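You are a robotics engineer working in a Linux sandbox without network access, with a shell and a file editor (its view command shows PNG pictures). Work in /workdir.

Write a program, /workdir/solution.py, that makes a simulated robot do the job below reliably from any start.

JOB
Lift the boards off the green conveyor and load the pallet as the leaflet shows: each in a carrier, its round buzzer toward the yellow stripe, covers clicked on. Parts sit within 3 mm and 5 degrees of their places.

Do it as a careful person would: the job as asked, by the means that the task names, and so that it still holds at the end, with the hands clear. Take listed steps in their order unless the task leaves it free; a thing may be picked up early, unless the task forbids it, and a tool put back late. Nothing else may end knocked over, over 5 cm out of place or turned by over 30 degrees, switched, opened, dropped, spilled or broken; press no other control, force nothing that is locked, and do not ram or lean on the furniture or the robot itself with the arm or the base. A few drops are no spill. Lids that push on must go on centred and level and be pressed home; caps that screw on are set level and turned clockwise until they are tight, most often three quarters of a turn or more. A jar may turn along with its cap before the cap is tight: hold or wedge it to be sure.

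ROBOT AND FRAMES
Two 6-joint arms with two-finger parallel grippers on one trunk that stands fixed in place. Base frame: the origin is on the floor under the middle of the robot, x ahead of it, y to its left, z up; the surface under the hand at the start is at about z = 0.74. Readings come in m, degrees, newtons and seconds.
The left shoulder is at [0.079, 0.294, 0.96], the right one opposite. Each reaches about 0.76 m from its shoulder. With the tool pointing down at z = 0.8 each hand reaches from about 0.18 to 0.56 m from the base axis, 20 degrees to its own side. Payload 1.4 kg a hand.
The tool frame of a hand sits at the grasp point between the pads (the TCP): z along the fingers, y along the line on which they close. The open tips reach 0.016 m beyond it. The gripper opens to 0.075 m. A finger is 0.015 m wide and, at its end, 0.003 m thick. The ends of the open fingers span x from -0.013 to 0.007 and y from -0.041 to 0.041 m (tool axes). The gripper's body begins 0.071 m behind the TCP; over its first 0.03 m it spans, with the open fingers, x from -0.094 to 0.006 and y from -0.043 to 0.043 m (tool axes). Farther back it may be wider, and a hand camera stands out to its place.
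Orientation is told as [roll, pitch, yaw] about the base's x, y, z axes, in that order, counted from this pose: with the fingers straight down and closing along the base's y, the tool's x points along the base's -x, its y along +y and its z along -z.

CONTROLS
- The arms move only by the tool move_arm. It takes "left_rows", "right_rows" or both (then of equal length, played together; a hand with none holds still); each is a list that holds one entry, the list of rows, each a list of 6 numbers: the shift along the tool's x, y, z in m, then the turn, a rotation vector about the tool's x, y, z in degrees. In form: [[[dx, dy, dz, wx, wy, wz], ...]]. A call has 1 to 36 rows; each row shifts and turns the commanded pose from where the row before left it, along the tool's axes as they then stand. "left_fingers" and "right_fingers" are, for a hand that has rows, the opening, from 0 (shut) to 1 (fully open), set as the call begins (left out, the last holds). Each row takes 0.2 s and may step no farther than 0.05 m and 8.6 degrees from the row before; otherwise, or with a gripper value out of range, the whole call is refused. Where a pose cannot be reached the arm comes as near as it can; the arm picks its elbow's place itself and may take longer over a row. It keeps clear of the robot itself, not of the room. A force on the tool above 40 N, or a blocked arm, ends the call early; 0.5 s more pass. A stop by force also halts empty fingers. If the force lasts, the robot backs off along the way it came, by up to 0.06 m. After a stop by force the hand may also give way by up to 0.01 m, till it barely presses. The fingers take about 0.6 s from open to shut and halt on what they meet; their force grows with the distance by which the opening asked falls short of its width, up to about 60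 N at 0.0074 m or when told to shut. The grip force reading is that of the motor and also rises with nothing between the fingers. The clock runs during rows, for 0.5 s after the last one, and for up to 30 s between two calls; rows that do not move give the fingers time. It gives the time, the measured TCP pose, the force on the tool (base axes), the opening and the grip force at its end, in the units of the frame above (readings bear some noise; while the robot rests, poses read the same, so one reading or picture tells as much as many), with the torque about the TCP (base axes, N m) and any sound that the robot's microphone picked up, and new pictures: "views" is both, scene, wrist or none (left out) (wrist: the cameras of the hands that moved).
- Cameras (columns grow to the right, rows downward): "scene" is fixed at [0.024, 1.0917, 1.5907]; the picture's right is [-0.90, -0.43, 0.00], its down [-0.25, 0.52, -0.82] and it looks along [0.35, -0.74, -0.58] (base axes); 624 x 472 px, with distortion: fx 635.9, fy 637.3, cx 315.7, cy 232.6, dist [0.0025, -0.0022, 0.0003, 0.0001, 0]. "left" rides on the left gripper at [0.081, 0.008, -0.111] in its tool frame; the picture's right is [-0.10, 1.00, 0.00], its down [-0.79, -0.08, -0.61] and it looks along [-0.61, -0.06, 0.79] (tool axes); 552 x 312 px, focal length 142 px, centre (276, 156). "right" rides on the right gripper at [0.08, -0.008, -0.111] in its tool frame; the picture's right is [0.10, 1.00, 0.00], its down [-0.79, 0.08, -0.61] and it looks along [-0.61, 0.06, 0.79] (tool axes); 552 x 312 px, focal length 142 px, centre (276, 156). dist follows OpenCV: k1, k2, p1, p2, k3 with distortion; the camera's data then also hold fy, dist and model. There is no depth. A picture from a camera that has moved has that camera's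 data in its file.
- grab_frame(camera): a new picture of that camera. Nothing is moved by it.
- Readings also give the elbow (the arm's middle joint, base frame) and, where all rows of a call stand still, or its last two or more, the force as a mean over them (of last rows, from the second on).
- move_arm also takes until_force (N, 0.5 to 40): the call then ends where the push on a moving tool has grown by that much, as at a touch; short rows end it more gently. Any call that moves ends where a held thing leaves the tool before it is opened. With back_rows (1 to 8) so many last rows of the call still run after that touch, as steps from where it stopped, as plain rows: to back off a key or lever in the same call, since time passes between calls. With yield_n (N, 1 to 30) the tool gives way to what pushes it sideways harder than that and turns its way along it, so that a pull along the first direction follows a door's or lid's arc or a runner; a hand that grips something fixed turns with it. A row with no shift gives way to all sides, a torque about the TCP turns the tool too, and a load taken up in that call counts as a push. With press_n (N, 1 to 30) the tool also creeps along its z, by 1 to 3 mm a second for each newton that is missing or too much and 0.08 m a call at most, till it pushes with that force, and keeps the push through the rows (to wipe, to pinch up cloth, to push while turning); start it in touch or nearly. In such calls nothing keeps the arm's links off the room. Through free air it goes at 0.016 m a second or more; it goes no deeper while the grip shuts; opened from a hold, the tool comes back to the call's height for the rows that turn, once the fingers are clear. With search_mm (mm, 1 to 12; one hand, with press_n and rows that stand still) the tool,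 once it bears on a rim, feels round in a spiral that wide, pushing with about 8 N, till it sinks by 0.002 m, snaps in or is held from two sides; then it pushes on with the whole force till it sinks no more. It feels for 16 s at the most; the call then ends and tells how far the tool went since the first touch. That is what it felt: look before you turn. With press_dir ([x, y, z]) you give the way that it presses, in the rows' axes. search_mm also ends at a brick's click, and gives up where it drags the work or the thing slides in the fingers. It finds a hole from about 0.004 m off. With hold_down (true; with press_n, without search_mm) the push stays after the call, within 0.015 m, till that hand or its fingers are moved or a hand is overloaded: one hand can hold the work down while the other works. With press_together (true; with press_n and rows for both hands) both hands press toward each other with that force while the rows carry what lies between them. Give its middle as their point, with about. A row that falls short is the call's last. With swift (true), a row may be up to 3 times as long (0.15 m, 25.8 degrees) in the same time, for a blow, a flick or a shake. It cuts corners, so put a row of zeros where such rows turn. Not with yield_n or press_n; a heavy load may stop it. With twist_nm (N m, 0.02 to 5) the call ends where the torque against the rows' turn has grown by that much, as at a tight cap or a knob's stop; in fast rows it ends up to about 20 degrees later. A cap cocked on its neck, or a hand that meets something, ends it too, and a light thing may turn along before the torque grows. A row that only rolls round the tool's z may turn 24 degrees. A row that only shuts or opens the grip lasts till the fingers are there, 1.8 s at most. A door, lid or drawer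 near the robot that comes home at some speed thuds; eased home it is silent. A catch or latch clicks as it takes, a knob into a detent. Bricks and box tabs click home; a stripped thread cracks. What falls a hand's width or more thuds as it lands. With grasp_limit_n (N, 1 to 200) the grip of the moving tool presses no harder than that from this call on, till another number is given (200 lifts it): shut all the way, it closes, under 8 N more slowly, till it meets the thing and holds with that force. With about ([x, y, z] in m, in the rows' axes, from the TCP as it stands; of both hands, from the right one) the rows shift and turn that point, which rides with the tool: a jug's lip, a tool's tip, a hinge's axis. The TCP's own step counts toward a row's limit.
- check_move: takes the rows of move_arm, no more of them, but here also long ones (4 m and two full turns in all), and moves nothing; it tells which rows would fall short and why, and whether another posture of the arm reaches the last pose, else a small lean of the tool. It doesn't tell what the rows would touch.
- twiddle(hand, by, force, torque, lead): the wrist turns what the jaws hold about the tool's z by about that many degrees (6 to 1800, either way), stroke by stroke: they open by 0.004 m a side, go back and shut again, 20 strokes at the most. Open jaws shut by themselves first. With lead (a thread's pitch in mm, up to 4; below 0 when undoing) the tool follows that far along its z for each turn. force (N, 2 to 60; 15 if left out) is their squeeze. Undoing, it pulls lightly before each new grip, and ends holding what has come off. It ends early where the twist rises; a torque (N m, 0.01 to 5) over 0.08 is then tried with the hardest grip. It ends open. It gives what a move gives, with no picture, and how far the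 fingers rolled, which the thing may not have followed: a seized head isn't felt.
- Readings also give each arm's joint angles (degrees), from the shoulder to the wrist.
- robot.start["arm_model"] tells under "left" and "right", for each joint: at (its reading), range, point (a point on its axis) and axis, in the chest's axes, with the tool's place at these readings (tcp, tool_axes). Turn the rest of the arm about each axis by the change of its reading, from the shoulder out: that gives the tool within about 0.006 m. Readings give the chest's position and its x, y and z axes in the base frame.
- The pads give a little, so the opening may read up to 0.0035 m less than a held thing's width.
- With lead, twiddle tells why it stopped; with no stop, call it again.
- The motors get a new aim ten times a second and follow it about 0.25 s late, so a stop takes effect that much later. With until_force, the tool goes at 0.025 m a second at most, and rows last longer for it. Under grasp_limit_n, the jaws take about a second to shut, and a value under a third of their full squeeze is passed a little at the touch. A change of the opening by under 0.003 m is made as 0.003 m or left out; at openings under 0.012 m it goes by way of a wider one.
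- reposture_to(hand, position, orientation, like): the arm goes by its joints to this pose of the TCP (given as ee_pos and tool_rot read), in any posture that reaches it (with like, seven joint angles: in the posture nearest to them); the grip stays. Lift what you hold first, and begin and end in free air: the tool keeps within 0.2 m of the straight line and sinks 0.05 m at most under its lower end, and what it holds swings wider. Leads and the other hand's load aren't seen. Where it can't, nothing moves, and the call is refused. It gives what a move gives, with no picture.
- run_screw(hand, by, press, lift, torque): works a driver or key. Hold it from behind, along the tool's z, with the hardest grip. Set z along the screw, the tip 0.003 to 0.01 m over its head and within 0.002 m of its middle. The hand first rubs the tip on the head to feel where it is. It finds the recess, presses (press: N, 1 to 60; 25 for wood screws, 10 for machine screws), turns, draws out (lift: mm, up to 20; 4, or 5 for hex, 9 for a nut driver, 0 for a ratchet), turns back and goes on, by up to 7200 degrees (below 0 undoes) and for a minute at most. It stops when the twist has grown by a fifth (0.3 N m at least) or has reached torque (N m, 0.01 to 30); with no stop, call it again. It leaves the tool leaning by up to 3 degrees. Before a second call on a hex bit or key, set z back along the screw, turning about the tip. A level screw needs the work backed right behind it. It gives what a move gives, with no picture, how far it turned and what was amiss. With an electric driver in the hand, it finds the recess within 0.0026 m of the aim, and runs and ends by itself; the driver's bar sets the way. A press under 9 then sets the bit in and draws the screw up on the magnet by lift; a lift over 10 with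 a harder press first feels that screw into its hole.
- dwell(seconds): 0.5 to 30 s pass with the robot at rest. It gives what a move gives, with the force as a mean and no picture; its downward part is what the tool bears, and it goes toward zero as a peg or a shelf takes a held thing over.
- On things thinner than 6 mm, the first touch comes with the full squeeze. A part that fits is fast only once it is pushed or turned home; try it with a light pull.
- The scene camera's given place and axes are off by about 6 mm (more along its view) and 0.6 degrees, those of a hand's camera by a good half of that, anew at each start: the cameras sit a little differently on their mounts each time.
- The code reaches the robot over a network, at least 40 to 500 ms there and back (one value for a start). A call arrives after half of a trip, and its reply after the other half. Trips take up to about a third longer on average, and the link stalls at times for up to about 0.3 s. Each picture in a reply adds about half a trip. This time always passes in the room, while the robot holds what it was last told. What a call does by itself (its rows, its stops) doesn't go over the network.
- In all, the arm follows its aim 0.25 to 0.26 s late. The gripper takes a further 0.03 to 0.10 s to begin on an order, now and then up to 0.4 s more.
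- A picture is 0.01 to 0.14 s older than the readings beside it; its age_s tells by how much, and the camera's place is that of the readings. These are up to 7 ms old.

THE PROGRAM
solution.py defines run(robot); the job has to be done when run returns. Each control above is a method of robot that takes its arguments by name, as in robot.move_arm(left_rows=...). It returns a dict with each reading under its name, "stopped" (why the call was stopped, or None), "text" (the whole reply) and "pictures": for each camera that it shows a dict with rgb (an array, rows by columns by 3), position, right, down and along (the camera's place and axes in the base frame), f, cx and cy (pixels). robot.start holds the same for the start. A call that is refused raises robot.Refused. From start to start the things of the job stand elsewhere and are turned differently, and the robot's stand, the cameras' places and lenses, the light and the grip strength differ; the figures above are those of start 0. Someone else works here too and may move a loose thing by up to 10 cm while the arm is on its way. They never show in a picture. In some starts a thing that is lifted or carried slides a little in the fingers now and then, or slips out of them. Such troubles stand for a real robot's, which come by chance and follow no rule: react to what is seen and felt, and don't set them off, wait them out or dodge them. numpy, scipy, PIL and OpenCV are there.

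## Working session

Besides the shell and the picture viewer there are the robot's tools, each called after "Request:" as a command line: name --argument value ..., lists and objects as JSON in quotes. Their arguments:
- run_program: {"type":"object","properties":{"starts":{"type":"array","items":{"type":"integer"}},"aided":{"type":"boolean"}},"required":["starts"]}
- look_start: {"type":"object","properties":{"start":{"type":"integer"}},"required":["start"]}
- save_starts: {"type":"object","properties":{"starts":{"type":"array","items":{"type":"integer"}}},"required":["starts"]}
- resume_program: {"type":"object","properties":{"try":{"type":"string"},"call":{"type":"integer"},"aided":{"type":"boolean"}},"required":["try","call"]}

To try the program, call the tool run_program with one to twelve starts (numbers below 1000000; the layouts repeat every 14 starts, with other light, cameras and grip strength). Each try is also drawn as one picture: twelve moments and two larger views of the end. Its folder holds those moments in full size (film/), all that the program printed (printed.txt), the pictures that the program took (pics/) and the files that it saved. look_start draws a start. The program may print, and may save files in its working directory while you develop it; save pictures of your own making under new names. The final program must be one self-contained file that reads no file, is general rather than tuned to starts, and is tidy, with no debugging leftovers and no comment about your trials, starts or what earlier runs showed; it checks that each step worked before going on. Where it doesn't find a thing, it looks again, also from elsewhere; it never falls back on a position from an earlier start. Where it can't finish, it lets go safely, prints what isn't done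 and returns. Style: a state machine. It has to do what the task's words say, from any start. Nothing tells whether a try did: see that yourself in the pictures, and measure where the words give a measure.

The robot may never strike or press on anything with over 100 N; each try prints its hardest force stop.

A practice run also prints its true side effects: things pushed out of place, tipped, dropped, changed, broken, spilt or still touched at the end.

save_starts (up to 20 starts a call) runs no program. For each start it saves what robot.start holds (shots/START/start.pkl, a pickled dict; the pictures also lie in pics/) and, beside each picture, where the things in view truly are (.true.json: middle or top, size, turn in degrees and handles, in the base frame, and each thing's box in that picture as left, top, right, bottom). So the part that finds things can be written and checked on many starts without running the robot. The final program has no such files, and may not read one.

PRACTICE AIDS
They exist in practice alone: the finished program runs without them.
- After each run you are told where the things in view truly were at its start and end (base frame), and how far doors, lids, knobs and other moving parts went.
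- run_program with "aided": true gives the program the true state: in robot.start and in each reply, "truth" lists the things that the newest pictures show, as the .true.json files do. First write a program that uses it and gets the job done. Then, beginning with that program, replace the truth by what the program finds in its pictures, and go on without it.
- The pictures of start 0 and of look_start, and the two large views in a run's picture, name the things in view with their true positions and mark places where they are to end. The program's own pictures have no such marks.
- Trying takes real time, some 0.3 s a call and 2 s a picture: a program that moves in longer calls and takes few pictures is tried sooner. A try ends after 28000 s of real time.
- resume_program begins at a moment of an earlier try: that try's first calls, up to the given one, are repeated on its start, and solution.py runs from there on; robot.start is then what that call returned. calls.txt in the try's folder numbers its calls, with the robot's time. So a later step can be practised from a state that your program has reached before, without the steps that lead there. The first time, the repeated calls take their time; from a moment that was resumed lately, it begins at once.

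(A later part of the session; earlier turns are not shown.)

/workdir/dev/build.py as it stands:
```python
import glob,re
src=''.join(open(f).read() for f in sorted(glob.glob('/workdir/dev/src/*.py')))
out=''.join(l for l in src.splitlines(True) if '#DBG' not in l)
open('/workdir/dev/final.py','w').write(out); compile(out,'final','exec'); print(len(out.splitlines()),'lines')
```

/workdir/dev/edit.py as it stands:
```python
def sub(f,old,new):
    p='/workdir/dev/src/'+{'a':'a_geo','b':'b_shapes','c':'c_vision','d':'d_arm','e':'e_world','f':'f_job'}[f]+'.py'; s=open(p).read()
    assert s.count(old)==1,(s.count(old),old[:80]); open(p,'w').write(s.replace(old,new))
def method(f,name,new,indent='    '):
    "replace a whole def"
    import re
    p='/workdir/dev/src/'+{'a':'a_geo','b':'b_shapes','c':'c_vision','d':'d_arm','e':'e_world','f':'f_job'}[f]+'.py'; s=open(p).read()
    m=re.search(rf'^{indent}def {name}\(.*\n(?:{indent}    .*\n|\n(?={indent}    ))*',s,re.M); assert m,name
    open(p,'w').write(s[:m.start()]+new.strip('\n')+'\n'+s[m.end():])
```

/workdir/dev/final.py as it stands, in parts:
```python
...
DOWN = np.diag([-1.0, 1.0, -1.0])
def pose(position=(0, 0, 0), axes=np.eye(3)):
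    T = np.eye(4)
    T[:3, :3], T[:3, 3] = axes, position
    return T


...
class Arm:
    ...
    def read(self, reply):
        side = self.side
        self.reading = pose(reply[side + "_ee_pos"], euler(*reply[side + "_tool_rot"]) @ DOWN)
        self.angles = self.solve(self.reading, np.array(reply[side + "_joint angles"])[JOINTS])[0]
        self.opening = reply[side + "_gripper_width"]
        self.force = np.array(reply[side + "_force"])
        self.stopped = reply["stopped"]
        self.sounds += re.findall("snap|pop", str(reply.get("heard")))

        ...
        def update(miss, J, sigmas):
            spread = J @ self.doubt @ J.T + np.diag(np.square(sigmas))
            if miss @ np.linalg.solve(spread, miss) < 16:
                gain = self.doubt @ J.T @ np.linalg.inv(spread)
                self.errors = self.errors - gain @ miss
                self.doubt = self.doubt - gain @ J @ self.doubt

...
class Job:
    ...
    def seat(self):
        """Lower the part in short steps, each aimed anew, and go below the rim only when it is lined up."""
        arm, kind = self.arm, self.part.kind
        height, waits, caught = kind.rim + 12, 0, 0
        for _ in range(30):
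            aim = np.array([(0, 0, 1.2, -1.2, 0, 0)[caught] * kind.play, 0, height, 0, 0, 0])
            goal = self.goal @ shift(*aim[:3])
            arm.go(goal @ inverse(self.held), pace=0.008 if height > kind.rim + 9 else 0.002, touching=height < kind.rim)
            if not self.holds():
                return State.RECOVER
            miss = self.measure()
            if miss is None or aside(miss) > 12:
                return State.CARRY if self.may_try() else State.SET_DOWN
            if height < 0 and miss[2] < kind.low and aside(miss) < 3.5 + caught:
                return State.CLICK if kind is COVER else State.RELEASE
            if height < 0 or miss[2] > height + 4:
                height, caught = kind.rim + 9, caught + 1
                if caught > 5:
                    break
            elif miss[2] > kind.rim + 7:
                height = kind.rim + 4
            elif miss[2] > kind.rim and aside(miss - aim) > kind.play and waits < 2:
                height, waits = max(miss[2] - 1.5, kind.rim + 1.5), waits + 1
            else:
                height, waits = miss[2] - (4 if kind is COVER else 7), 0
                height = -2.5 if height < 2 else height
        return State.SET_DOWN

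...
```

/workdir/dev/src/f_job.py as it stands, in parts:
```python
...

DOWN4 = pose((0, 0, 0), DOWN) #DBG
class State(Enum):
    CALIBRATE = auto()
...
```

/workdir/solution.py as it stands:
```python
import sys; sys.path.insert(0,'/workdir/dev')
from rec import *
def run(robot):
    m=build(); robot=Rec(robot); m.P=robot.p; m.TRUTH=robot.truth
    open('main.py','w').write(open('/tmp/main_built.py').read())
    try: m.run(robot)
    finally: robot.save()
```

```bash
cd /workdir; cat dev/src/c_vision.py dev/src/e_world.py
```

```text
# ---------------------------------------------------------------- pictures

LUMA_CHROMA = np.array([[0.508, 0.998, 0.194], [-0.169, -0.331, 0.5], [0.5, -0.419, -0.081]], np.float32)
BLUR = 0.75
VEILED = 10000
WIDE, NARROW = (8, 6, 4, 3, 2, 2, 1.5, 1.5), (3, 2, 1.5, 1.5)


class View:
    """A picture, the camera's pose, and the gripper as it stands in that picture."""

    def __init__(self, picture, gains, camera, hand):
        self.rgb = (np.asarray(picture["rgb"])[..., :3] * gains).astype(np.float32)
        self.focal = picture["f"]
        self.centre = np.array([picture["cx"], picture["cy"]]) - 0.5
        self.size = np.array(self.rgb.shape[1::-1])
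        self.camera = camera
        self.hand = hand

    def project(self, points):
        return points[..., :2] / np.maximum(points[..., 2:], MM) * self.focal + self.centre

    def inside(self, pixels):
        return ((pixels > 4) & (pixels < self.size - 5)).all(-1)

    def colours(self, pixels, blur=0):
        image = cv2.GaussianBlur(self.rgb, (0, 0), blur) if blur > 0.3 else self.rgb
        return cv2.remap(image, pixels.astype(np.float32), None, cv2.INTER_CUBIC, borderMode=cv2.BORDER_REPLICATE)


def cast(view, items, pixels, ground="table"):
    """Render (shape, pose in the camera) items at the pixels.

    Gives 1 / depth, a number for the faces that each ray meets (0: none, from VEILED on: through
    clear plastic), and the colour.
    """
    rays = ((pixels.reshape(-1, 2) - view.centre) / view.focal).T.astype(np.float32)
    count = rays.shape[1]
    near, face = np.zeros(count, np.float32), np.zeros(count, np.int64)
    palette, veils, first = [np.array(PAINT[ground][:1], np.float32)], [], 1
    for shape, T in items:
        for planes, corners, colours, clear in shape.solids:
            corners = apply(T, corners)
            if corners[:, 2].min() > 2 * MM:
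                flat = corners[:, :2] / corners[:, 2:]
                low, high = flat.min(0), flat.max(0)
                k = np.flatnonzero((rays[0] >= low[0]) & (rays[0] <= high[0]) & (rays[1] >= low[1]) & (rays[1] <= high[1]))
            else:
                k = np.arange(count)
            normals = planes[:, :3] @ T[:3, :3].T
            gaps = planes[:, 3] - normals @ T[:3, 3]
            front = np.flatnonzero(gaps > 0)
            if not len(k) or not len(front):
                continue
            slopes = (-normals / gaps[:, None]).astype(np.float32)
            nearness = slopes[:, :2] @ rays[:, k] + slopes[:, 2:]
            entry = nearness[front].min(0)
            hit = entry > np.maximum(nearness[gaps <= 0].max(0), near[k])
            met = first + front[nearness[front][:, hit].argmin(0)]
            if clear:
                veils.append((k[hit], entry[hit], met))
            else:
                near[k[hit]], face[k[hit]] = entry[hit], met
            palette.append(colours)
            first += len(colours)
    colour = np.concatenate(palette)[face]
    for k, entry, met in veils:
        before = entry > near[k]
        face[k[before]] += met[before] * VEILED
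        colour[k[before]] += 0.5 * (np.array(PAINT["clear"][0]) - colour[k[before]])
    grid = pixels.shape[:-1]
    return near.reshape(grid), face.reshape(grid), colour.reshape(*grid, 3)


def edge_points(view, items, target, most):
    """Visible points on the edges of the target item, their normals in the picture, and their stretch of edge."""
    shape, T = target
    ends = apply(T, shape.edges)
    spans = view.project(ends[:, 1]) - view.project(ends[:, 0])
    lengths = np.linalg.norm(spans, axis=1)
    counts = np.where((ends[..., 2] > 0.01).all(1), np.minimum(lengths / 1.5 + 0.3, 300), 0).astype(int)
    edge = np.repeat(np.arange(len(counts)), counts)
    index = np.arange(len(edge)) - np.repeat(np.cumsum(counts) - counts, counts)
    points = shape.edges[edge, 0] + (shape.edges[edge, 1] - shape.edges[edge, 0]) * ((index + 0.5) / counts[edge])[:, None]
    seen = apply(T, points)
    k = np.flatnonzero(view.inside(view.project(seen)))
    if len(k):
        near, face, _ = cast(view, items, view.project(seen[k]))
        k = k[(near * (seen[k, 2] - 0.4 * MM) < 1) & ((face < VEILED) | shape.solids[0][3])]
    if len(k) > most:
        k = k[np.linspace(0, len(k) - 1, most).astype(int)]
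    along = spans[edge[k]] / lengths[edge[k], None]
    return points[k], np.c_[-along[:, 1], along[:, 0]], edge[k] * 40 + index[k] // 10


def learn_colours(face, stretch, nominal, kernel, observed, trust):
    """The colours of the faces that best explain the observed profiles; the ground may vary along an edge."""
    keys = np.where(face > 0, face, -1 - stretch[:, None])
    _, first, label = np.unique(keys, return_index=True, return_inverse=True)
    label = label.ravel()
    mixing = sparse.kron(sparse.identity(len(face)), kernel * (kernel > 0.004), format="csr") \
        @ sparse.csr_matrix((np.ones(len(label)), (np.arange(len(label)), label)))
    observed = observed.reshape(-1, 3)
    prior = nominal.reshape(-1, 3)[first]
    prior = prior * observed.mean(0) / (mixing @ prior).mean(0)
    system = splu((mixing.T @ mixing + trust * sparse.identity(len(first))).tocsc())
    return system.solve(mixing.T @ observed + trust * prior)[label].reshape(nominal.shape)


def edge_offsets(view, items, pixels, normals, stretch, reach, ground):
    """Slide the rendered colour profile across each edge point by up to `reach` pixels.

    Gives the best offset, its weight, and the weight that a perfect match would have.
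    """
    pitch = 0.25 if reach <= 2 else 0.5
    soften = max(0, reach / 5 - 0.3)
    sigma = np.hypot(BLUR, soften)
    half, pad, slide = (int(round(x / pitch)) for x in (2 * sigma + 0.5, 2 * sigma, reach))

    def across(n):
        return pixels[:, None] + ((np.arange(-n, n) + 0.5) * pitch)[:, None] * normals[:, None]

    _, face, colour = cast(view, items, across(half + pad), ground)
    seen = view.colours(across(half + slide), soften)
    kernel = np.exp(-0.5 * ((np.arange(2 * half)[:, None] + pad - np.arange(2 * (half + pad))) * pitch / sigma) ** 2)
    kernel /= kernel.sum(1, keepdims=True)
    if reach <= 3:
        every = int(0.5 / pitch)
        colour = learn_colours(face, stretch, colour, kernel[::every], seen[:, slide:slide + 2 * half:every],
                               0.3 if reach <= 2 else 3)
    space = LUMA_CHROMA * np.array([[1], [1], [1]] if reach <= 2 else [[1], [2], [2]], np.float32)
    colour, seen = colour @ space.T, seen @ space.T
    window = np.sqrt(np.hanning(2 * half + 2)[1:-1]).astype(np.float32)
    window /= window.sum()
    profile = kernel @ colour
    profile -= (window @ profile)[:, None]
    windows = np.lib.stride_tricks.sliding_window_view(seen, 2 * half, axis=1)
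    cross = np.einsum("nsci,nic->ns", windows, (profile * window[:, None]).astype(np.float32))
    spread = np.maximum((windows ** 2 @ window - (windows @ window) ** 2).sum(2), 0)
    energy = (profile ** 2).sum(2) @ window + 1e-6
    gain = np.clip(cross / energy[:, None], *((0.75, 1.3) if reach <= 3 else (0.5, 1.6)))
    match = 2 * gain * cross / (spread + gain ** 2 * energy[:, None] + 12)
    offsets = np.arange(1 - slide, slide) * pitch
    before, peak, after = match[:, :-2], match[:, 1:-1], match[:, 2:]
    score = np.where((peak >= before) & (peak > after), peak - 0.25 * (offsets / reach) ** 2, -1)
    best = np.arange(len(pixels)), score.argmax(1)
    before, peak, after = before[best], peak[best], after[best]
    found = offsets[best[1]] + 0.5 * pitch * (before - after) / np.minimum(before - 2 * peak + after, -1e-6)
    jump = ((colour[:, half + pad] - colour[:, half + pad - 1]) ** 2).sum(1)
    possible = jump / (jump + 625) * energy / (energy + 40)
    weight = possible * np.where(score[best] > 0, np.clip((peak - 0.4) / 0.5, 0, 1) ** 2, 0)
    return np.where(weight > 0, found, 0), weight, possible


def fit(view, shape, T, sigmas, others=(), reaches=WIDE, ground="table"):
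    """Refine a shape's pose in the camera.

    Gives the pose, and the share of the expected edges that the picture shows there.
    """
    prior, stiffness = T, 1 / np.square(sigmas)
    for reach in reaches:
        items = [(shape, T), *others]
        points, normals, stretch = edge_points(view, items, items[0], 1000 if reach <= 2 else 500)
        if len(points) < 20:
            return T, 0.0
        pixels = view.project(apply(T, points))
        offsets, weight, possible = edge_offsets(view, items, pixels, normals, stretch, reach, ground)
        aim = (pixels * normals).sum(1) + offsets
        for scale in (0.7, 0.5, 0.3, 0.3):
            seen = apply(T, points)
            miss = aim - (view.project(seen) * normals).sum(1)
            slope = normals * view.focal / seen[:, 2:]
            slope = np.c_[slope, -(slope * seen[:, :2]).sum(1) / seen[:, 2]] @ T[:3, :3]
            J = np.c_[slope, np.cross(points, slope)]
            w = weight / (1 + (miss / (scale * reach)) ** 2) ** 2
            T = moved(T, np.linalg.solve(J.T @ (J * w[:, None]) + np.diag(stiffness),
                                         J.T @ (w * miss) + step_to(T, prior) * stiffness))
    return T, float((weight * (np.abs(miss) < 0.5)).sum() / (possible.sum() + 5))


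def tones(rgb):
    """Colour features that shade and glare change little."""
    r, g, b = np.moveaxis(np.log(np.maximum(rgb, 0) + 8), -1, 0)
    return np.stack([np.arcsinh(4 * (r - b + 0.14)), np.arcsinh(4 * (2 * g - r - b)) * 0.7, 0.33 * (r + g + b)], -1).astype(np.float32)


def search(view, shape, centre, span, yaws, ground, most, lean=np.eye(3)):
    """Likely poses of a shape within `span` of the pose `centre`, with their scores, best first.

    The picture is turned into a map and compared with the shape as rendered at each yaw.
    """
    cell, eye = 2.5 * MM, inverse(view.camera)
    size = np.abs(shape.corners).max(0)
    half = int(np.hypot(size[0], size[1]) / cell) + 5

    def grid(n):
        x, y = np.mgrid[-n:n + 1, -n:n + 1] * cell
        return np.stack([x, y, np.full_like(x, 0.6 * size[2])], -1)

    def slide(image, template):
        return cv2.matchTemplate(image, template, cv2.TM_CCORR)

    pixels = view.project(apply(eye, grid(half + int(span / cell)) + centre[:3, 3]))
    valid = (view.inside(pixels) & (cast(view, [view.hand], pixels)[1] == 0)).astype(np.float32)
    chart = tones(view.colours(pixels)) * valid[..., None]
    patch = view.project(apply(eye, grid(half) + centre[:3, 3]))
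    scores = []
    for yaw in yaws:
        turn = euler(0, 0, yaw) @ lean
        mask = (np.abs(grid(half) @ turn)[..., :2] < size[:2] + 9 * MM).all(-1).astype(np.float32)
        model = cv2.GaussianBlur(cast(view, [(shape, eye @ pose(centre[:3, 3], turn))], patch, ground)[2], (0, 0), 1)
        model = tones(model) * mask[..., None]
        count = slide(valid, mask) + 1e-3
        chart_sum = np.stack([slide(chart[..., i], mask) for i in range(3)])
        model_sum = np.stack([slide(valid, model[..., i]) for i in range(3)])
        shared = (chart_sum * model_sum).sum(0) / count
        total = slide((chart ** 2).sum(2), mask) + slide(valid, (model ** 2).sum(2)) - 2 * shared
        missing = (1.05 - count / mask.sum()) * model[mask > 0].var(0).sum() * mask.sum()
        scores.append(2 * (slide(chart, model) - shared) / (total + missing))
    scores = np.array(scores)
    found = []
    while len(found) < most and scores.max() > 0.2:
        k, i, j = np.unravel_index(scores.argmax(), scores.shape)
        place = centre[:3, 3] + np.array([i - scores.shape[1] // 2, j - scores.shape[2] // 2, 0]) * cell
        found.append((pose(place, euler(0, 0, yaws[k]) @ lean), float(scores.max())))
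        scores[:, max(i - 22, 0):i + 23, max(j - 22, 0):j + 23] = 0
    return found


def likeness(view, target, others=(), ground="table"):
    """How well the colours on and closely around a fitted item agree with its model (1: fully; 0 if it is hidden)."""
    outline = view.project(apply(target[1], target[0].corners))
    low, high = np.maximum(outline.min(0) - 6, 0), np.minimum(outline.max(0) + 6, view.size - 1)
    if (high - low < 12).any():
        return 0.0
    pixels = np.stack(np.meshgrid(np.arange(low[0], high[0]), np.arange(low[1], high[1])), -1)
    free = cast(view, [view.hand], pixels)[1] == 0
    own, whole = (cast(view, items, pixels, ground) for items in ([target], [target, *others]))
    shown = (own[1] > 0) & (own[1] == whole[1]) | (own[1] >= VEILED) & (whole[1] >= VEILED)
    if (shown & free).sum() < max(50, 0.6 * ((own[1] > 0) & free).sum()):
        return 0.0
    mask = (cv2.dilate(shown.astype(np.uint8), np.ones((7, 7))) > 0) & free
    model = tones(cv2.GaussianBlur(whole[2], (0, 0), 1.4))[mask]
    seen = tones(view.colours(pixels, 1.2))[mask]
    bias = ((seen - model).mean(0) ** 2) @ [1, 1, 0.3]
    model, seen = model - model.mean(0), seen - seen.mean(0)
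    return float(2 * (model * seen).sum(1).mean() / (model.var(0).sum() + seen.var(0).sum() + bias))


# ---------------------------------------------------------------- the parts

@dataclass(frozen=True)
class Kind:
    """How a kind of part is handled. Lengths are in mm."""
    name: str
    top: float          # its height
    tips: tuple         # x and z of the fingertips on it
    width: float        # the fingers' opening when they hold it
    openings: tuple     # their opening to take it, and to let it go
    squeeze: float      # N
    carry: float        # the height of its foot over the table on its way
    seat: float         # the height of its foot in its slot
    rim: float          # how far over its seat it meets what it fits into
    play: float         # how far off it may be there
    low: float          # how near over its seat it has to come before it is pressed or let go


CARRIER = Kind("carrier", 26, (-15, 13), 67.6, (75, 75), 30, 55, 13, 9.2, 1.8, 3.5)
BOARD = Kind("board", 12.9, (-5, 9), 52.8, (63, 59), 25, 105, 34.4, 3.2, 1.8, 4.7)
COVER = Kind("cover", 35.7, (0, 25.5), 13, (36, 30), 200, 85, 31.85, 7.2, 1.0, 4.4)
SHAPES = {"carrier": carrier_shape(), "cover": cover_shape(),
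          "green board": board_shape("green"), "blue board": board_shape("blue")}
PALLET = pallet_shape()
TIP = np.array([0.5, 0, 15.8]) * MM
ASKEW = units(12, 12, 8, 6, 6, 8)
LEANS = [euler(roll, pitch, 0) for roll, pitch in [(0, 0), *18 * np.array(CORNERS)]] \
    + [euler(*angle * np.array(axis)) for angle in (-26, -12, 12, 26) for axis in ((1, 0, 0), (0, 1, 0))]
GOOD = 1.0


class Part:
    """One step of the leaflet: a part and the slot (1 left, 0 middle, -1 right) that it goes to."""

    def __init__(self, kind, slot, name=None):
        self.kind, self.slot, self.name = kind, slot, name or kind.name
        self.shape = SHAPES[self.name]
        self.turns = (0, 180) if kind is BOARD else (0,)    # the ways round that it can be told apart
        self.pose = None        # where it lies loose, in the base frame
        self.level = True       # whether it lies flat on the table or the belt
        self.home = None        # where it last lay flat
        self.place = None       # where it is on the pallet, once it is loaded
        self.neighbours = []    # where others like it lay when it was found
        self.surveys = 0        # how often the table was searched for it
        self.hunts = 0          # how often it was sought near its last place
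        self.tries = 0          # how often it was looked for or reached for
        self.misses = 0         # how often it failed to sit right
        self.clicked = False

    def __str__(self):
        return f"{self.name} in the {('middle', 'left', 'right')[self.slot]} slot"


def grip(x, z, tilt):
    """The tool's pose in a part's frame with the middle of the fingertips' ends at (x, 0, z) mm."""
    axes = euler(0, -tilt, 0) @ DOWN
    return pose(np.array([x, 0, z]) * MM - axes @ TIP, axes)


def ground_under(T):
    return "belt" if T[2, 3] > BELT_Z - 5 * MM else "table"


def aside(miss):
    """How far off sideways the corners of a part are, in mm, at this offset."""
    return max(abs(miss[0]) + 0.6 * abs(miss[5]), abs(miss[1]) + 0.85 * abs(miss[5]))


def perch(miss):
    """How much a board at this offset seems to lie on its carrier's far end tab, and on its left wall."""
    return np.array([miss[0] - miss[4], miss[1] + miss[3] + 0.7])


def judge(view, shape, start, sigmas, others, ground, reaches=WIDE):
    """Fit a shape; gives its pose in the camera and a quality, which is over GOOD if the picture shows it there."""
    others, ground = [view.hand, *others], "belt" if ground == "belt" else "table"
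    seen, share = fit(view, shape, start, sigmas, others, reaches, ground)
    like = likeness(view, (shape, seen), others, ground)
    P('      judge', round(share, 2), round(like, 2), offset(np.eye(4), view.camera @ seen)) #DBG
    return seen, share + like if share > 0.35 and like > 0.5 else min(share + like, GOOD)


def spot(view, shape, centre, span, yaws, sigmas, ground, others=(), most=3, turns=(0,)):
    """Poses in the camera, with their quality, at which the picture shows a shape near `centre`."""
    found = []
    for start, score in search(view, shape, centre, span, yaws, ground, most):
        if distance(start, centre) > 0.03:
            closer = search(view, shape, start, 0.025, yaw_of(start) + np.array([-8, -4, 0, 4, 8]), ground, 1)
            start, score = closer[0] if closer else (start, 0)
        if score > 0.3:
            start = inverse(view.camera) @ start
            tried = [judge(view, shape, start @ shift(0, 0, 0, turn), sigmas(start), others, ground) for turn in turns]
            found.append(max(tried, key=lambda item: item[1]))
    return [item for item in found if item[1] > GOOD]


def apart(view, part, A, B):
    """How far apart the tops of two parts of a kind are, across the line of sight."""
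    a, b = (apply(inverse(view.camera) @ T, [0, 0, 0.7 * part.kind.top * MM]) for T in (A, B))
    return np.linalg.norm(np.cross(a, b)) / np.linalg.norm(a)


def hunt(view, part, others, known):
    """Poses, with their quality, at which a part may have come to rest near its last place, at any height and lean.

    `known` are the poses of others like it.
    """
    shape, top = part.shape, shift(0, 0, 0.7 * part.kind.top)

    def plausible(T):
        return all(apart(view, part, T, other) > 0.02 for other in known) and (part.kind is not COVER or shows_handle(view, T))

    def sunk(seen):
        return max(TABLE_Z - apply(view.camera @ seen, shape.corners)[:, 2].min(), 0)

    def rate(start, nearer=0):
        """Fit from a start that is drawn toward the camera by a share of the way, and more if it is in the table."""
        ray = (start @ top)[:3, 3]
        start = pose(-ray * nearer) @ start
        start = pose(ray * sunk(start) / min(view.camera[2, :3] @ ray, -0.02)) @ start
        seen, quality = judge(view, shape, start, ASKEW, others, ground_under(view.camera @ start))
        return seen, (quality - 0.015 * max(sunk(seen) / MM - 5, 0)) * plausible(view.camera @ seen)

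    starts, yaws = [], yaw_of(part.pose) + np.arange(-90, 90, 10)
    for height in (0, 20, 40, 60) if part.kind is BOARD else (0, 20, 40):
        ground = "belt" if height > 50 else "plate" if height and others else "table"
        for level, _ in search(view, shape, levelled(part.pose, TABLE_Z + height * MM), 0.12, yaws, ground, 4):
            if all(apart(view, part, level, T) > 0.025 for T in known):
                for lean in LEANS:
                    starts += search(view, shape, level, 0.025, yaw_of(level) + np.arange(-24, 25, 8), ground, 1, lean)
    starts = [T for T, _ in sorted(starts, key=lambda item: 2 * distance(item[0], part.pose) - item[1]) if plausible(T)]
    found, random = [], np.random.default_rng(0)
    while starts and len(found) < 2:
        tried = [rate(inverse(view.camera) @ T) for T in [T for T in starts if apart(view, part, T, starts[0]) < 0.03][:14]]
        starts = [T for T in starts if apart(view, part, T, starts[0]) >= 0.03]
        for i in range(45):
            # Hop about the three best fits, to other leans and depths.
            tried.sort(key=lambda item: -item[1])
            T = moved(tried[i % 3][0] @ top, random.normal(0, units(0, 0, 0, 10, 10, 5))) @ inverse(top)
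            tried.append(rate(T, random.normal(0, 0.05)))
        best = max(tried, key=lambda item: item[1])
        found.append(max([best, *(rate(best[0] @ shift(0, 0, 0, turn)) for turn in part.turns)], key=lambda item: item[1]))
    return [(view.camera @ seen, quality) for seen, quality in found if quality > GOOD and colour_fits(view, part, seen)]


def colour_fits(view, part, seen):
    """Whether a board that was seen is more like this part than like a board of the other colour."""
    likes = {name: likeness(view, (shape, seen), [view.hand], ground_under(view.camera @ seen))
             for name, shape in SHAPES.items() if name.endswith(part.kind.name)}
    P('      colour', likes) #DBG
    return max(likes, key=likes.get) == part.name


def tones_along(view, T, y, z, length):
    """The tones that the picture shows along a line in a part's frame (mm), where the hand doesn't hide it."""
    line_points = np.array([[(x, y, z) for x in np.linspace(-length / 2, length / 2, 23)]]) * MM
    pixels = view.project(apply(inverse(view.camera) @ T, line_points))
    return tones(view.colours(pixels))[view.inside(pixels) & (cast(view, [view.hand], pixels)[1] == 0)]


def at_stop_bar(view, T):
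    """Whether the belt's yellow stop bar leaves no room for a finger to the right of a board."""
    yellow = tones_along(view, T, -43, 0, 88)[:, 0] > 1.5
    P('      bar', len(yellow), yellow.sum()) #DBG
    return yellow.sum() > 0.4 * len(yellow)


def shows_handle(view, T):
    """Whether the picture is orange where a cover at this pose has its handle."""
    warmth, green, _ = tones_along(view, T, 0, 30, 44).T
    return ((warmth > 1.75) & (green < 0.36 * warmth)).sum() > 0.4 * len(warmth)
```

```bash
cd /workdir; cat dev/t59.py; python3 dev/t59.py 2>&1 | tail -50; ls runs | tail -5; ls runs/$(ls runs | tail -1)
```

```text
import glob,re,sys,numpy as np,cv2
np.set_printoptions(precision=1,suppress=True,linewidth=200)
def arrs(l): return [np.array(x.split(),float) for x in re.findall(r'\[([-\d. e+]+)\]',l.split(' ',1)[1])]
rows=[]
for f in sorted(glob.glob('/workdir/runs/02[1-9]*/dev.txt')+glob.glob('/workdir/runs/03*/dev.txt')):
    state=None; prev=None; h=None
    for l in open(f):
        w=l.split()
        if w[1].isupper() and w[1]!='CHECKED': state=(w[1],w[2] if len(w)>2 else ''); who=' '.join(w[2:])
        elif w[1]=='plan': side,tilt=w[2],w[3]
        elif w[1]=='to': h=float(w[2]); to=arrs(l)
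        elif w[1]=='miss':
            a=arrs(l)
            if state==('SEAT','cover') and h is not None and prev is not None: rows.append((f.split('/')[-2],w[0],side,tilt,h,prev,a[0],a[1],to[0],to[1]))
            prev=a[0]; h=None
import pickle; pickle.dump(rows,open('/tmp/seatrows.pkl','wb'))
for r in rows:
    if 14<r[6][2]<19 and r[4]<13 and 'start22' not in r[0]: print(r[0],r[1],r[2],r[3],r[4],r[5][:3],r[6],r[7])
ok=[r for r in rows if r[5][2]>15.5 and r[6][2]<14]
print(len(ok)); print(np.array(sorted([[*r[5][:3],*r[6][:3]] for r in ok],key=lambda a:-min(a[0],a[3])))[:16])
021_start5 [271] left -42 11.8 [-0.7  3.5 13.3] [ 4.9 -2.9 15.3 -0.7 -0.6  0.1] [-1.2  0.7  0.2]
024_start0 [338] right -6 11.2 [-4.2  1.6 20.4] [-6.7  5.5 16.2  0.5  4.4 -0.3] [-4.3 -0.8  4.3]
024_start0 [342] right -6 12.2 [-3.9  2.1 13.7] [-1.1 -1.4 15.1  0.2  2.3 -0.2] [3.4 1.4 0.9]
024_start0 [344] right -6 11.2 [-1.1 -1.4 15.1] [-1.8 -1.6 16.4  0.1 -0.   0. ] [3.  0.3 1.7]
024_start0 [348] right -6 11.2 [-1.7 -1.7 15.7] [-8.9 -2.1 16.6 -0.2  0.1  0. ] [ 2.6 -0.1  2.4]
024_start0 [352] right -6 11.2 [-8.3 -1.9 15.1] [-8.3 -1.8 15.7 -0.4  0.6  0.2] [0.6 1.1 2.9]
024_start0 [356] right -6 11.2 [-7.8 -3.1 19.2] [-6.8 -3.2 18.9 -0.4  1.5 -0. ] [-4.1 -1.9  4.3]
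83
[[  8.5  -0.7 158.8  14.4  -0.7  11.8]
 [  8.3 -11.2  51.7   5.1  -8.6   8.8]
 [  2.6  -1.2  19.    6.5  -5.4   9.2]
 [  0.8   1.9  20.3   0.8   0.6  11.6]
 [  0.6   2.2  15.6   1.8   1.4  12.5]
 [  0.8  -0.7  21.1   0.6  -0.4  11.3]
 [  8.5   2.2  20.7   0.4  -0.6  11.5]
 [  0.4   0.2  18.7   0.3  -0.1  11.9]
 [  1.7   2.   22.3   0.2  -0.1   7.7]
 [  0.2  -0.8  18.7   1.2   2.    8.8]
 [  3.7  -3.   18.1   0.1  -1.3  12.6]
 [  1.3  -0.2  20.4   0.   -0.7   9.5]
 [ -0.   -0.3  22.5   0.5  -0.6  12.4]
 [  0.7  -1.2  17.6  -0.1  -1.4  10. ]
 [  0.5   1.7  15.9  -0.2   1.2  11.8]
 [ -0.2  -1.4  18.1  -0.3  -1.3  11. ]]
027_start18
027_start19
027_start20
027_start22
027_start26
calls.txt
dev.txt
film
film.png
log.pkl
main.py
pics
printed.txt
solution.py
```

```bash
cd /workdir; grep -n "cover in the middle" runs/027_start22/dev.txt | head -30; awk '/CARRY cover in the middle/{f=1} f' runs/027_start22/dev.txt | grep -E " (miss|to|pressed|CHECKED|[A-Z]+) " | cut -c1-200 | head -60
```

```text
909:[223] FIND cover in the middle slot
917:[225] APPROACH cover in the middle slot
925:[228] GRASP cover in the middle slot
931:[232] CARRY cover in the middle slot
952:[243] SEAT cover in the middle slot
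1013:[267] SET_DOWN cover in the middle slot
1014:[273] CHOOSE cover in the middle slot
1015:[273] APPROACH cover in the middle slot
1023:[276] GRASP cover in the middle slot
1029:[280] CARRY cover in the middle slot
1035:[283] SEAT cover in the middle slot
1096:[307] SET_DOWN cover in the middle slot
1097:[314] CHOOSE cover in the middle slot
1098:[314] APPROACH cover in the middle slot
1106:[316] GRASP cover in the middle slot
1115:[322] CARRY cover in the middle slot
1120:[325] SEAT cover in the middle slot
1146:[335] CLICK cover in the middle slot
1149:[337] RELEASE cover in the middle slot
1150:[339] CHECK cover in the middle slot
1154:[340]   CHECKED cover in the middle slot [ 0.08 -0.65  0.37 -0.11 -0.29 -0.31] 1.57 ['snap'] ([0.434, 0.019, 0.79], -15.0, 0, [0.772, 0.808])
1155:[340] CHOOSE cover in the middle slot
1298:[405]   inspected cover in the middle slot 1.6125733252536318 [ 0.08  0.03  0.64 -0.93 -0.65  0.09]
[232] CARRY cover in the middle slot
[235]   miss [35.75 -5.27 82.04  1.46 -6.33 -1.89] [ 3.9 -0.6  4.8] ([0.464, 0.006, 0.872], -16.0, 6, [0.847, 0.896])
[237]   miss [26.38 -3.13 85.15  1.02 -5.43 -1.99] [ 0.8 -5.5  6.1] ([0.455, 0.011, 0.875], -17.0, 5, [0.852, 0.898])
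[240]   miss [-12.14   1.23  97.5   -0.44   1.01   0.7 ] [ 0.2 -0.2 -2.4] ([0.423, 0.025, 0.887], -14.0, 1, [0.867, 0.906])
[243]   miss [  0.66  -1.55 151.07   0.33   1.13  -0.06] [-0.2  1.3 -1.2] ([0.435, 0.019, 0.941], -15.0, 1, [0.922, 0.96])
[243] SEAT cover in the middle slot
[244]   to 19.2 [-4.75  1.02 -2.93  0.15  0.64  0.24] [ 0.78 -0.25  1.22 -0.97  1.41  0.57]
[245]   miss [-0.68  0.28 18.09 -0.04 -0.07  0.45] [ 0.3 -0.2 -0.1] ([0.433, 0.02, 0.808], -15.0, 1, [0.789, 0.826])
[246]   to 11.2 [ 3.21 -0.07  4.84  0.31 -0.99 -0.48] [ 0.43  0.32  1.2  -0.75  0.29  0.51]
[247]   miss [ 1.74  1.38 16.34  0.34 -1.02  0.03] [-2.1 -0.7  2.3] ([0.435, 0.02, 0.806], -15.0, 1, [0.787, 0.824])
[248]   to 16.2 [ 2.51  0.97  1.17  0.31 -0.14 -0.57] [ 0.06 -0.15 -0.23  0.88 -0.63  0.17]
[249]   miss [ 2.3   1.29 17.31  0.37 -0.22 -0.45] [-1.9 -3.   0.8] ([0.436, 0.02, 0.807], -16.0, 0, [0.788, 0.825])
[250]   to 11.2 [ 2.29  2.21  4.37  0.2  -0.95  0.03] [ 0.47  0.19  1.61 -0.7  -1.34 -0.63]
[251]   miss [ 4.6   1.11 16.1   0.14 -0.82 -0.22] [-0.6 -0.8  4.6] ([0.438, 0.019, 0.806], -15.0, 0, [0.787, 0.824])
[252]   to 16.2 [ 1.39  0.56  1.36  0.25 -0.65 -0.1 ] [ 0.53 -2.52  1.09  1.73 -1.41 -0.17]
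[253]   miss [ 2.66  0.5  16.56  0.25 -0.49  0.08] [1.6 2.1 0.1] ([0.436, 0.019, 0.806], -15.0, 0, [0.788, 0.824])
[254]   to 11.2 [ 0.99  0.13  4.07  0.17 -0.42 -0.07] [ 0.56  0.59  0.38  1.31 -1.49  0.4 ]
[255]   miss [ 2.6   0.53 16.49  0.25 -0.48  0.15] [-2.5 -1.5  3. ] ([0.436, 0.019, 0.806], -15.0, 0, [0.788, 0.824])
[256]   to 16.2 [ 1.17  2.09  0.53  0.24 -0.1  -0.01] [ 0.96  0.14 -0.08  1.37 -1.33  0.4 ]
[257]   miss [ 1.69  1.28 16.9   0.24 -0.33  0.04] [-2.3 -3.3  0.4] ([0.435, 0.02, 0.806], -15.0, 0, [0.788, 0.825])
[258]   to 11.2 [ 2.81  1.67  4.96  0.23 -0.57 -0.09] [ 0.99  0.47  1.92 -0.98 -1.73  0.51]
[259]   miss [ 1.51  1.51 16.73  0.18 -0.54 -0.1 ] [-0.4 -1.6  4.6] ([0.435, 0.02, 0.806], -15.0, 0, [0.788, 0.824])
[260]   to 16.2 [ 2.37  0.68  0.43  0.19 -0.56 -0.23] [ 0.61 -0.99  1.64  1.79 -2.01  0.13]
[261]   miss [ 1.4   1.54 16.45  0.19 -0.52 -0.13] [0.7 0.5 3.3] ([0.435, 0.021, 0.806], -15.0, 0, [0.788, 0.824])
[262]   to 11.2 [ 4.32  0.75  3.51  0.2  -1.18 -0.18] [ 0.2   0.62  1.55 -0.1  -2.76 -0.09]
[263]   miss [ 3.75  1.16 15.45  0.04 -1.3  -0.26] [-1.9 -1.2  6.1] ([0.437, 0.02, 0.805], -15.0, 1, [0.786, 0.824])
[264]   to 16.2 [ 1.48  1.23  1.97  0.53 -0.13 -0.2 ] [ 0.12 -2.48  0.24  1.91 -2.04 -0.01]
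[265]   miss [ 1.38  1.27 17.32  0.64 -0.25  0.26] [0.8 1.7 0.9] ([0.435, 0.02, 0.807], -15.0, 1, [0.788, 0.825])
[266]   to 11.2 [ 0.47  1.89  4.69  0.06 -0.36  0.03] [ 0.56  0.74  0.43  1.14 -0.11  0.42]
[267]   miss [ 1.57  1.54 17.05  0.18 -0.27 -0.  ] [-2.8 -1.6  4.3] ([0.435, 0.021, 0.806], -15.0, 0, [0.788, 0.825])
[273] CHOOSE cover in the middle slot
[273] APPROACH cover in the middle slot
[276] GRASP cover in the middle slot
[280] CARRY cover in the middle slot
[283]   miss [-4.94  7.49 50.8   0.29 -0.01 -0.47] [ 2.1 -1.8 -0.8] ([0.43, 0.028, 0.84], -15.0, 0, [0.822, 0.859])
[283] SEAT cover in the middle slot
[284]   to 19.2 [-0.6   1.92 -1.86  0.47  0.3   0.  ] [ 0.36  1.19  0.69 -1.05  0.69  0.77]
[285]   miss [-0.72  1.9  17.89  0.52  0.62  0.2 ] [0.8 0.6 1.2] ([0.433, 0.021, 0.808], -15.0, 1, [0.789, 0.826])
[286]   to 11.2 [ 5.17 -1.36  4.48 -0.35 -0.94  0.28] [ 0.38  1.45  1.1  -0.55 -0.73  0.56]
[287]   miss [ 5.05 -1.03 15.81 -0.4  -1.36  0.21] [0.2 0.4 2.4] ([0.438, 0.018, 0.806], -15.0, 1, [0.786, 0.825])
[288]   to 16.2 [ 3.68 -0.11  1.97 -0.13 -0.74  0.18] [ 0.45 -1.47 -0.63  1.18 -0.79  0.58]
[289]   miss [ 2.37 -0.17 16.37  0.01 -0.82  0.37] [ 0.7  0.7 -1.3] ([0.435, 0.019, 0.806], -15.0, 1, [0.787, 0.824])
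[290]   to 11.2 [ 2.26  1.56  3.9   0.11 -0.46  0.34] [ 0.15  1.79 -0.22  0.64 -1.06 -0.28]
[291]   miss [ 1.9  -0.18 16.23  0.05 -0.41  0.33] [-2.2  1.7  2.5] ([0.435, 0.019, 0.806], -15.0, 0, [0.788, 0.824])
[292]   to 16.2 [ 1.75  0.86  0.67  0.14 -0.38  0.14] [-0.28  1.43 -0.68  1.08 -1.17 -0.44]
[293]   miss [ 2.1  -0.06 16.27  0.1  -0.36  0.05] [-2.5  1.8  3.4] ([0.435, 0.019, 0.806], -15.0, 0, [0.788, 0.824])
[294]   to 11.2 [ 4.89 -1.97  4.81 -0.25 -1.1  -0.08] [-0.36  1.86  0.85  0.02 -1.24 -0.06]
[295]   miss [ 5.89 -2.04 16.02 -0.37 -1.21 -0.27] [-0.4 -0.3  2.7] ([0.438, 0.017, 0.806], -15.0, 1, [0.786, 0.825])
[296]   to 16.2 [ 2.32 -2.17  1.96 -0.45 -0.55 -0.19] [ 0.11 -1.27  0.91  1.61 -0.33  0.68]
[297]   miss [ 0.82 -0.83 16.47 -0.52 -0.41  0.22] [ 2.8 -1.8 -0.4] ([0.434, 0.019, 0.806], -15.0, 1, [0.788, 0.825])
[298]   to 11.2 [ 4.37 -1.3   3.2   0.12 -1.21  0.1 ] [ 0.18  1.84  0.95  0.75 -0.11 -0.33]
[299]   miss [ 3.57 -0.78 15.49 -0.11 -1.29  0.11] [-1.4  0.5  4.4] ([0.436, 0.018, 0.805], -15.0, 1, [0.786, 0.824])
[300]   to 16.2 [ 3.32 -0.63  1.53 -0.25 -0.51 -0.06] [-0.04 -0.62 -0.47  1.92 -1.12  0.29]
[301]   miss [ 1.74 -1.39 16.24  0.01 -0.61  0.04] [ 0.8  0.9 -0.4] ([0.434, 0.018, 0.806], -15.0, 0, [0.787, 0.824])
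[302]   to 11.2 [ 2.36 -0.28  3.33  0.02 -0.5   0.1 ] [-0.39  2.05  1.04  0.34 -1.44  0.1 ]
[303]   miss [ 2.18 -1.67 16.13 -0.05 -0.62  0.  ] [-1.4  0.8  5. ] ([0.435, 0.018, 0.806], -15.0, 1, [0.787, 0.824])
[304]   to 16.2 [ 3.36 -1.06  1.91 -0.36 -0.63 -0.04] [-0.27 -0.9   0.61  2.35 -1.2   0.03]
[305]   miss [ 2.17 -1.58 16.59 -0.36 -0.56 -0.06] [ 0.8 -1.9  0.3] ([0.435, 0.018, 0.806], -15.0, 1, [0.788, 0.825])
[306]   to 11.2 [ 2.46 -1.01  3.96 -0.22 -0.47 -0.07] [-0.28  2.27  1.25  0.99 -0.61  0.06]
[307]   miss [ 2.33 -1.5  16.39 -0.33 -0.52 -0.03] [-2.7  2.1  4.8] ([0.435, 0.018, 0.806], -15.0, 1, [0.787, 0.825])
```

```bash
cd /workdir; cat dev/rec.py | head -60; sed -n 228,256p runs/027_start22/calls.txt | cut -c1-220; sed -n 909,935p runs/027_start22/dev.txt | cut -c1-200; sed -n 1098,1150p runs/027_start22/dev.txt | grep -E " (miss|to|pressed|plan|CHECKED|[A-Z]+) " | cut -c1-200
```

```text
import pickle, sys, numpy as np
from dbg import *
class Rec:
    def __init__(s,robot,replay=None):
        s.old=pickle.load(open(f'/workdir/runs/{replay[0]}/log.pkl','rb'))[:replay[1]+1] if replay else []
        s.r=robot; s.start=s.old[0][2] if replay else robot.start; s.Refused=robot.Refused; s.log=[('start',{},dict(s.start))]; s.f=open('dev.txt','w')
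    def __getattr__(s,n):
        def f(**k):
            if len(s.log)<len(s.old):
                n0,k0,r=s.old[len(s.log)]; assert n0==n,(len(s.log),n0,n)
                for key in k0:
                    if key.endswith('rows') and key!='back_rows' and (np.shape(k0[key])!=np.shape(k.get(key)) or not np.allclose(k0[key],k[key],atol=1e-4)): print('REPLAY DIFFERS',len(s.log),file=s.f)
            else: r=getattr(s.r,n)(**k)
            s.log.append((n,k,dict(r)))
            extra=[l for l in r['text'].split('\n') if not l.startswith(('left','right','chest','time_s','stops so'))]
            if n!='grab_frame' and (extra or r['stopped']): s.p('   reply','STOP' if r['stopped'] else '',' ; '.join(extra)[:300])
            return r
        return f
    def p(s,*a):
        if len(s.log)>=len(s.old): print(f'[{len(s.log)-1}]',*a,file=s.f,flush=True)
    def truth(s,name,near):
        for n,k,r in s.log[::-1]:
            c=[t for t in things(r) if name.replace('board','controller') in t['name']]
            if c:
                t=min(c,key=lambda t:np.hypot(*(np.array(t['centre'][:2])-near[:2,3]))); return t['centre'],t['yaw']+90,t['tilt'],t['foot_top_z']
    def save(s): pickle.dump(s.log,open('log.pkl','wb'))
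def hook(m,rec):
    import os; os.makedirs('fits',exist_ok=True); fit=m.fit; cnt=[0]
    def f(view,shape,T,sig,others=(),*a,**k):
        T2,q=fit(view,shape,T,sig,others,*a,**k); cnt[0]+=1
        cv2.imwrite(f'fits/{len(rec.log)-1:03d}_{cnt[0]:03d}_q{q*100:.0f}.png',draw(m,view,[(shape,T2)],others,4,pad=20)[...,::-1])
        return T2,q
    m.fit=f
def inject(m,rec,seed,kinds=('carrier','board','cover'),p=.5,lo=.15):
    "practice only: let some parts fall on their way"
    rng=np.random.default_rng(seed); bring=m.Job.bring; done=set()
    def f(job,goal,higher=0):
        part,arm=job.part,job.arm; key=str(part)
        if key in done or part.kind.name not in kinds: return bring(job,goal,higher)
        done.add(key)
        if rng.random()>p: return bring(job,goal,higher)
        T=arm.tool@job.held; u=rng.uniform(lo,1.0)
        mid=m.moved(m.levelled(T,goal[2,3]),m.step_to(m.levelled(T,goal[2,3]),goal)*u)
        if not bring(job,mid): return False
        rec.p('injected',round(u,2))
        arm.fingers((part.kind.width+7)*m.MM,2); arm.fingers(0,5)
        return False
    m.Job.bring=f
228 438.2 s grab_frame
229 440.6 s move_arm
230 440.8 s grab_frame
231 443.2 s move_arm
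232 445.3 s move_arm
233 448.0 s move_arm
234 450.4 s move_arm
235 450.6 s grab_frame
236 453.7 s move_arm
237 453.9 s grab_frame
238 456.9 s move_arm
239 458.2 s move_arm
240 458.3 s grab_frame
241 460.8 s move_arm
242 462.0 s move_arm
243 462.1 s grab_frame
244 467.2 s move_arm
245 467.3 s grab_frame
246 469.8 s move_arm
247 469.9 s grab_frame
248 472.0 s move_arm
249 472.2 s grab_frame
250 474.6 s move_arm
251 474.8 s grab_frame
252 476.8 s move_arm
253 477.0 s grab_frame
254 479.3 s move_arm
255 479.6 s grab_frame
256 481.7 s move_arm
[223] FIND cover in the middle slot
[225]       judge 0.79 0.96 [616.77  -8.31 740.08   0.02  -0.05   2.25]
[225]       judge 0.83 0.97 [616.34  93.6  739.26  -0.04   0.05   0.31]
[225]       judge 0.63 0.95 [ 616.12 -117.07  740.06   -0.03   -0.05    4.27]
[225]       judge 0.09 0.2 [ 670.98 -204.5   739.78   -0.     -0.01  -58.73]
[225]       colour {'cover': 0.9632399035751253}
[225]       colour {'cover': 0.965577859161085}
[225]       colour {'cover': 0.9546506954424387}
[225] APPROACH cover in the middle slot
[226]   plan right -40 88 [616.77  -8.31 740.08   0.02  -0.05   2.25] ([0.61, -0.007, 0.758], 1.0, 0, [0.74, 0.776])
[228]       judge 0.77 0.93 [613.7   -4.77 740.48   0.02  -0.14   1.25]
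[228]       judge 0.59 0.94 [ 610.46 -112.81  741.18   -0.12   -0.22    2.41]
[228]       judge 0.85 0.94 [614.42  97.58 740.92   0.17  -0.16  -0.61]
[228]       colour {'cover': 0.9345540124445373}
[228]       colour {'cover': 0.9389966908772258}
[228]       colour {'cover': 0.9446606656086317}
[228] GRASP cover in the middle slot
[230]       judge 0.77 0.86 [613.36  -4.28 740.52   0.27  -0.06   1.38]
[230]       colour {'cover': 0.85786462270242}
[230]   above [ 3.37 -0.91 24.27 -0.   -0.59 -0.22]
[231]   down [-0.16  0.76  1.56  0.34  0.17  0.16]
[232]   opening 0.0129
[232] CARRY cover in the middle slot
[235]     pallet 0.6 [-7.58  4.18 -1.06  0.29  0.41 -0.47]
[235]       judge 0.6 0.66 [428.84  25.7  740.16   0.21   0.42 -14.66]
[235]       judge 0.22 0.41 [466.59  17.05 740.91  -0.46   0.13 -11.74]
[235]     carrier 0.12 [-0.01 -0.01 -0.02]
[314] APPROACH cover in the middle slot
[314]   plan left -40 115 [618.18  -6.92 740.45   0.01  -0.1    2.35] ([0.612, -0.007, 0.758], 2.0, 0, [0.74, 0.776])
[316] GRASP cover in the middle slot
[322] CARRY cover in the middle slot
[325]   miss [ 1.63  1.8  55.29 -0.68 -0.5   0.18] [ 2.7 -1.5 -0.4] ([0.435, 0.022, 0.845], -15.0, 1, [0.826, 0.864])
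[325] SEAT cover in the middle slot
[326]   to 19.2 [-1.71  1.01 -3.62  0.26  0.57 -0.09] [ 0.41  1.16  0.61 -1.17  0.79 -0.25]
[327]   miss [-1.93  1.42 16.59  0.39  0.65  0.3 ] [ 0.2 -0.1  0.5] ([0.432, 0.021, 0.806], -15.0, 0, [0.788, 0.825])
[328]   to 11.2 [ 1.91 -0.51  0.09  0.06 -0.41 -0.11] [ 0.25  1.19  0.62 -0.53 -0.84 -0.27]
[329]   miss [ 1.63  0.3  11.16  0.08 -0.46  0.08] [0.  0.  1.3] ([0.435, 0.019, 0.801], -15.0, 1, [0.782, 0.82])
[330]   to 9.7 [ 0.98  0.39  0.62  0.09 -0.23 -0.01] [ 0.22  1.29  0.01  0.93 -0.89  0.29]
[331]   miss [ 0.77  0.11 10.18  0.13 -0.65 -0.02] [0.3 1.  1.1] ([0.434, 0.019, 0.8], -15.0, 0, [0.781, 0.818])
[332]   to 6.2 [-0.37  2.32 -0.11  0.14  0.14  0.16] [-0.02  1.39 -1.08  0.68 -0.85  0.71]
[333]   miss [-2.48 -0.19  5.87  0.09  0.08 -0.27] [-1.1  1.4  0.8] ([0.432, 0.02, 0.795], -15.0, 0, [0.777, 0.814])
[334]   to -2.5 [ 1.13 -0.2   4.66 -0.02 -0.22  0.06] [-0.31  1.84 -0.66 -1.41 -0.73  0.62]
[335]   miss [ 0.55 -0.45  1.92 -0.19 -0.49 -0.13] [-3.3  2.4  4. ] ([0.434, 0.019, 0.791], -15.0, 0, [0.773, 0.81])
[335] CLICK cover in the middle slot
[336]    reply STOP heard: snap ; stopped in row 12 (left hand): the arm was blocked; the commanded pose is now the measured one
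[336]   pressed 24 [-1.6  0.3  3.4] ['snap'] [0. 0. 0. 0. 0. 0.]
[337] RELEASE cover in the middle slot
[339] CHECK cover in the middle slot
```

```bash
cd /workdir; cat > /tmp/ed.py <<'E'
import sys; sys.path.insert(0,'/workdir/dev')
from edit import *
sub('f',"height, caught = kind.rim + 9, caught + 1","height, caught = max(kind.rim + 9, miss[2] + 3), caught + 1")
sub('f',"(0, 0, 1.2, -1.2, 0, 0)[caught]","(0, 0, 1.2, -1.2, -2, 0)[caught]")
sub('f','''        """Lower the part in short steps, each aimed anew, and go below the rim only when it is lined up."""''',
'''        """Lower the part in short steps, each aimed anew, and go below the rim only when it is lined up.

        Where it catches on something, it is lifted clear and brought down again a little farther or nearer.
        """''')
sub('f',"DOWN4 = pose((0, 0, 0), DOWN) #DBG\nclass State","DOWN4 = pose((0, 0, 0), DOWN) #DBG\nclass State")
sub('d','        self.force = np.array(reply[side + "_force"])\n','        self.force = np.array(reply[side + "_force"]) #DBG\n')
E
python3 /tmp/ed.py; python3 dev/build.py; cat > /tmp/unused.py <<'E'
import ast,re,collections
src=open('/workdir/dev/final.py').read(); t=ast.parse(src)
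loads=collections.Counter(); stores=set()
for n in ast.walk(t):
    if isinstance(n,ast.Name): (loads.update([n.id]) if isinstance(n.ctx,ast.Load) else stores.add(n.id))
    elif isinstance(n,ast.Attribute): (loads.update([n.attr]) if isinstance(n.ctx,ast.Load) else stores.add(n.attr))
    elif isinstance(n,(ast.FunctionDef,ast.ClassDef)): stores.add(n.name)
    elif isinstance(n,ast.alias): stores.add(n.asname or n.name)
    elif isinstance(n,ast.arg): stores.add(n.arg)
print('never read:',sorted(s for s in stores if not loads[s]))
import builtins
names={n.id for n in ast.walk(t) if isinstance(n,ast.Name)}
print('undefined:',sorted(n for n in names if n not in stores and not hasattr(builtins,n)))
for f in ast.walk(t):
    if isinstance(f,ast.FunctionDef):
        st={n.id for n in ast.walk(f) if isinstance(n,ast.Name) and isinstance(n.ctx,ast.Store)}|{a.arg for a in f.args.args}
        ld={n.id for n in ast.walk(f) if isinstance(n,ast.Name) and isinstance(n.ctx,ast.Load)}
        if st-ld-{'_','self'}: print(f.name,st-ld)
print(max(len(l) for l in src.splitlines()), sum(len(l)>125 for l in src.splitlines()))
E
python3 /tmp/unused.py; grep -nE "open\(|truth|TRUTH|DBG|P\(" dev/final.py; grep -n "print" dev/final.py; grep -n -B3 -A3 "^class State" dev/final.py
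```

```text
1426 lines
never read: ['_', '__init__', '__str__', 'approach', 'calibrate', 'check', 'choose', 'click', 'drag', 'find', 'finish', 'grasp', 'hand_on', 'inspect', 'recover', 'release', 'seek', 'set_down']
undefined: []
135 4
1421:                print(f"Not done: the {part}.")
849-
850-# ---------------------------------------------------------------- the job
851-
852:class State(Enum):
853-    CALIBRATE = auto()
854-    CHOOSE = auto()
855-    HAND_ON = auto()
```

```bash
cd /workdir; cp dev/final.py solution.py; awk 'length>125{print FILENAME": "FNR": "$0}' solution.py
```

```text
solution.py: 418:     return np.stack([np.arcsinh(4 * (r - b + 0.14)), np.arcsinh(4 * (2 * g - r - b)) * 0.7, 0.33 * (r + g + b)], -1).astype(np.float32)
solution.py: 789:         return all(apart(view, part, T, other) > 0.02 for other in known) and (part.kind is not COVER or shows_handle(view, T))
solution.py: 938:         if part.kind is BOARD and part.misses < 4 and (np.abs(perch(miss)) > ((2.7, 3) if part.misses else (1.3, 1.8))).any():
solution.py: 1209:         return State.CLEAR if ground_under(part.pose) == "belt" and part.level and at_stop_bar(view, self.facing()) else State.GRASP
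```

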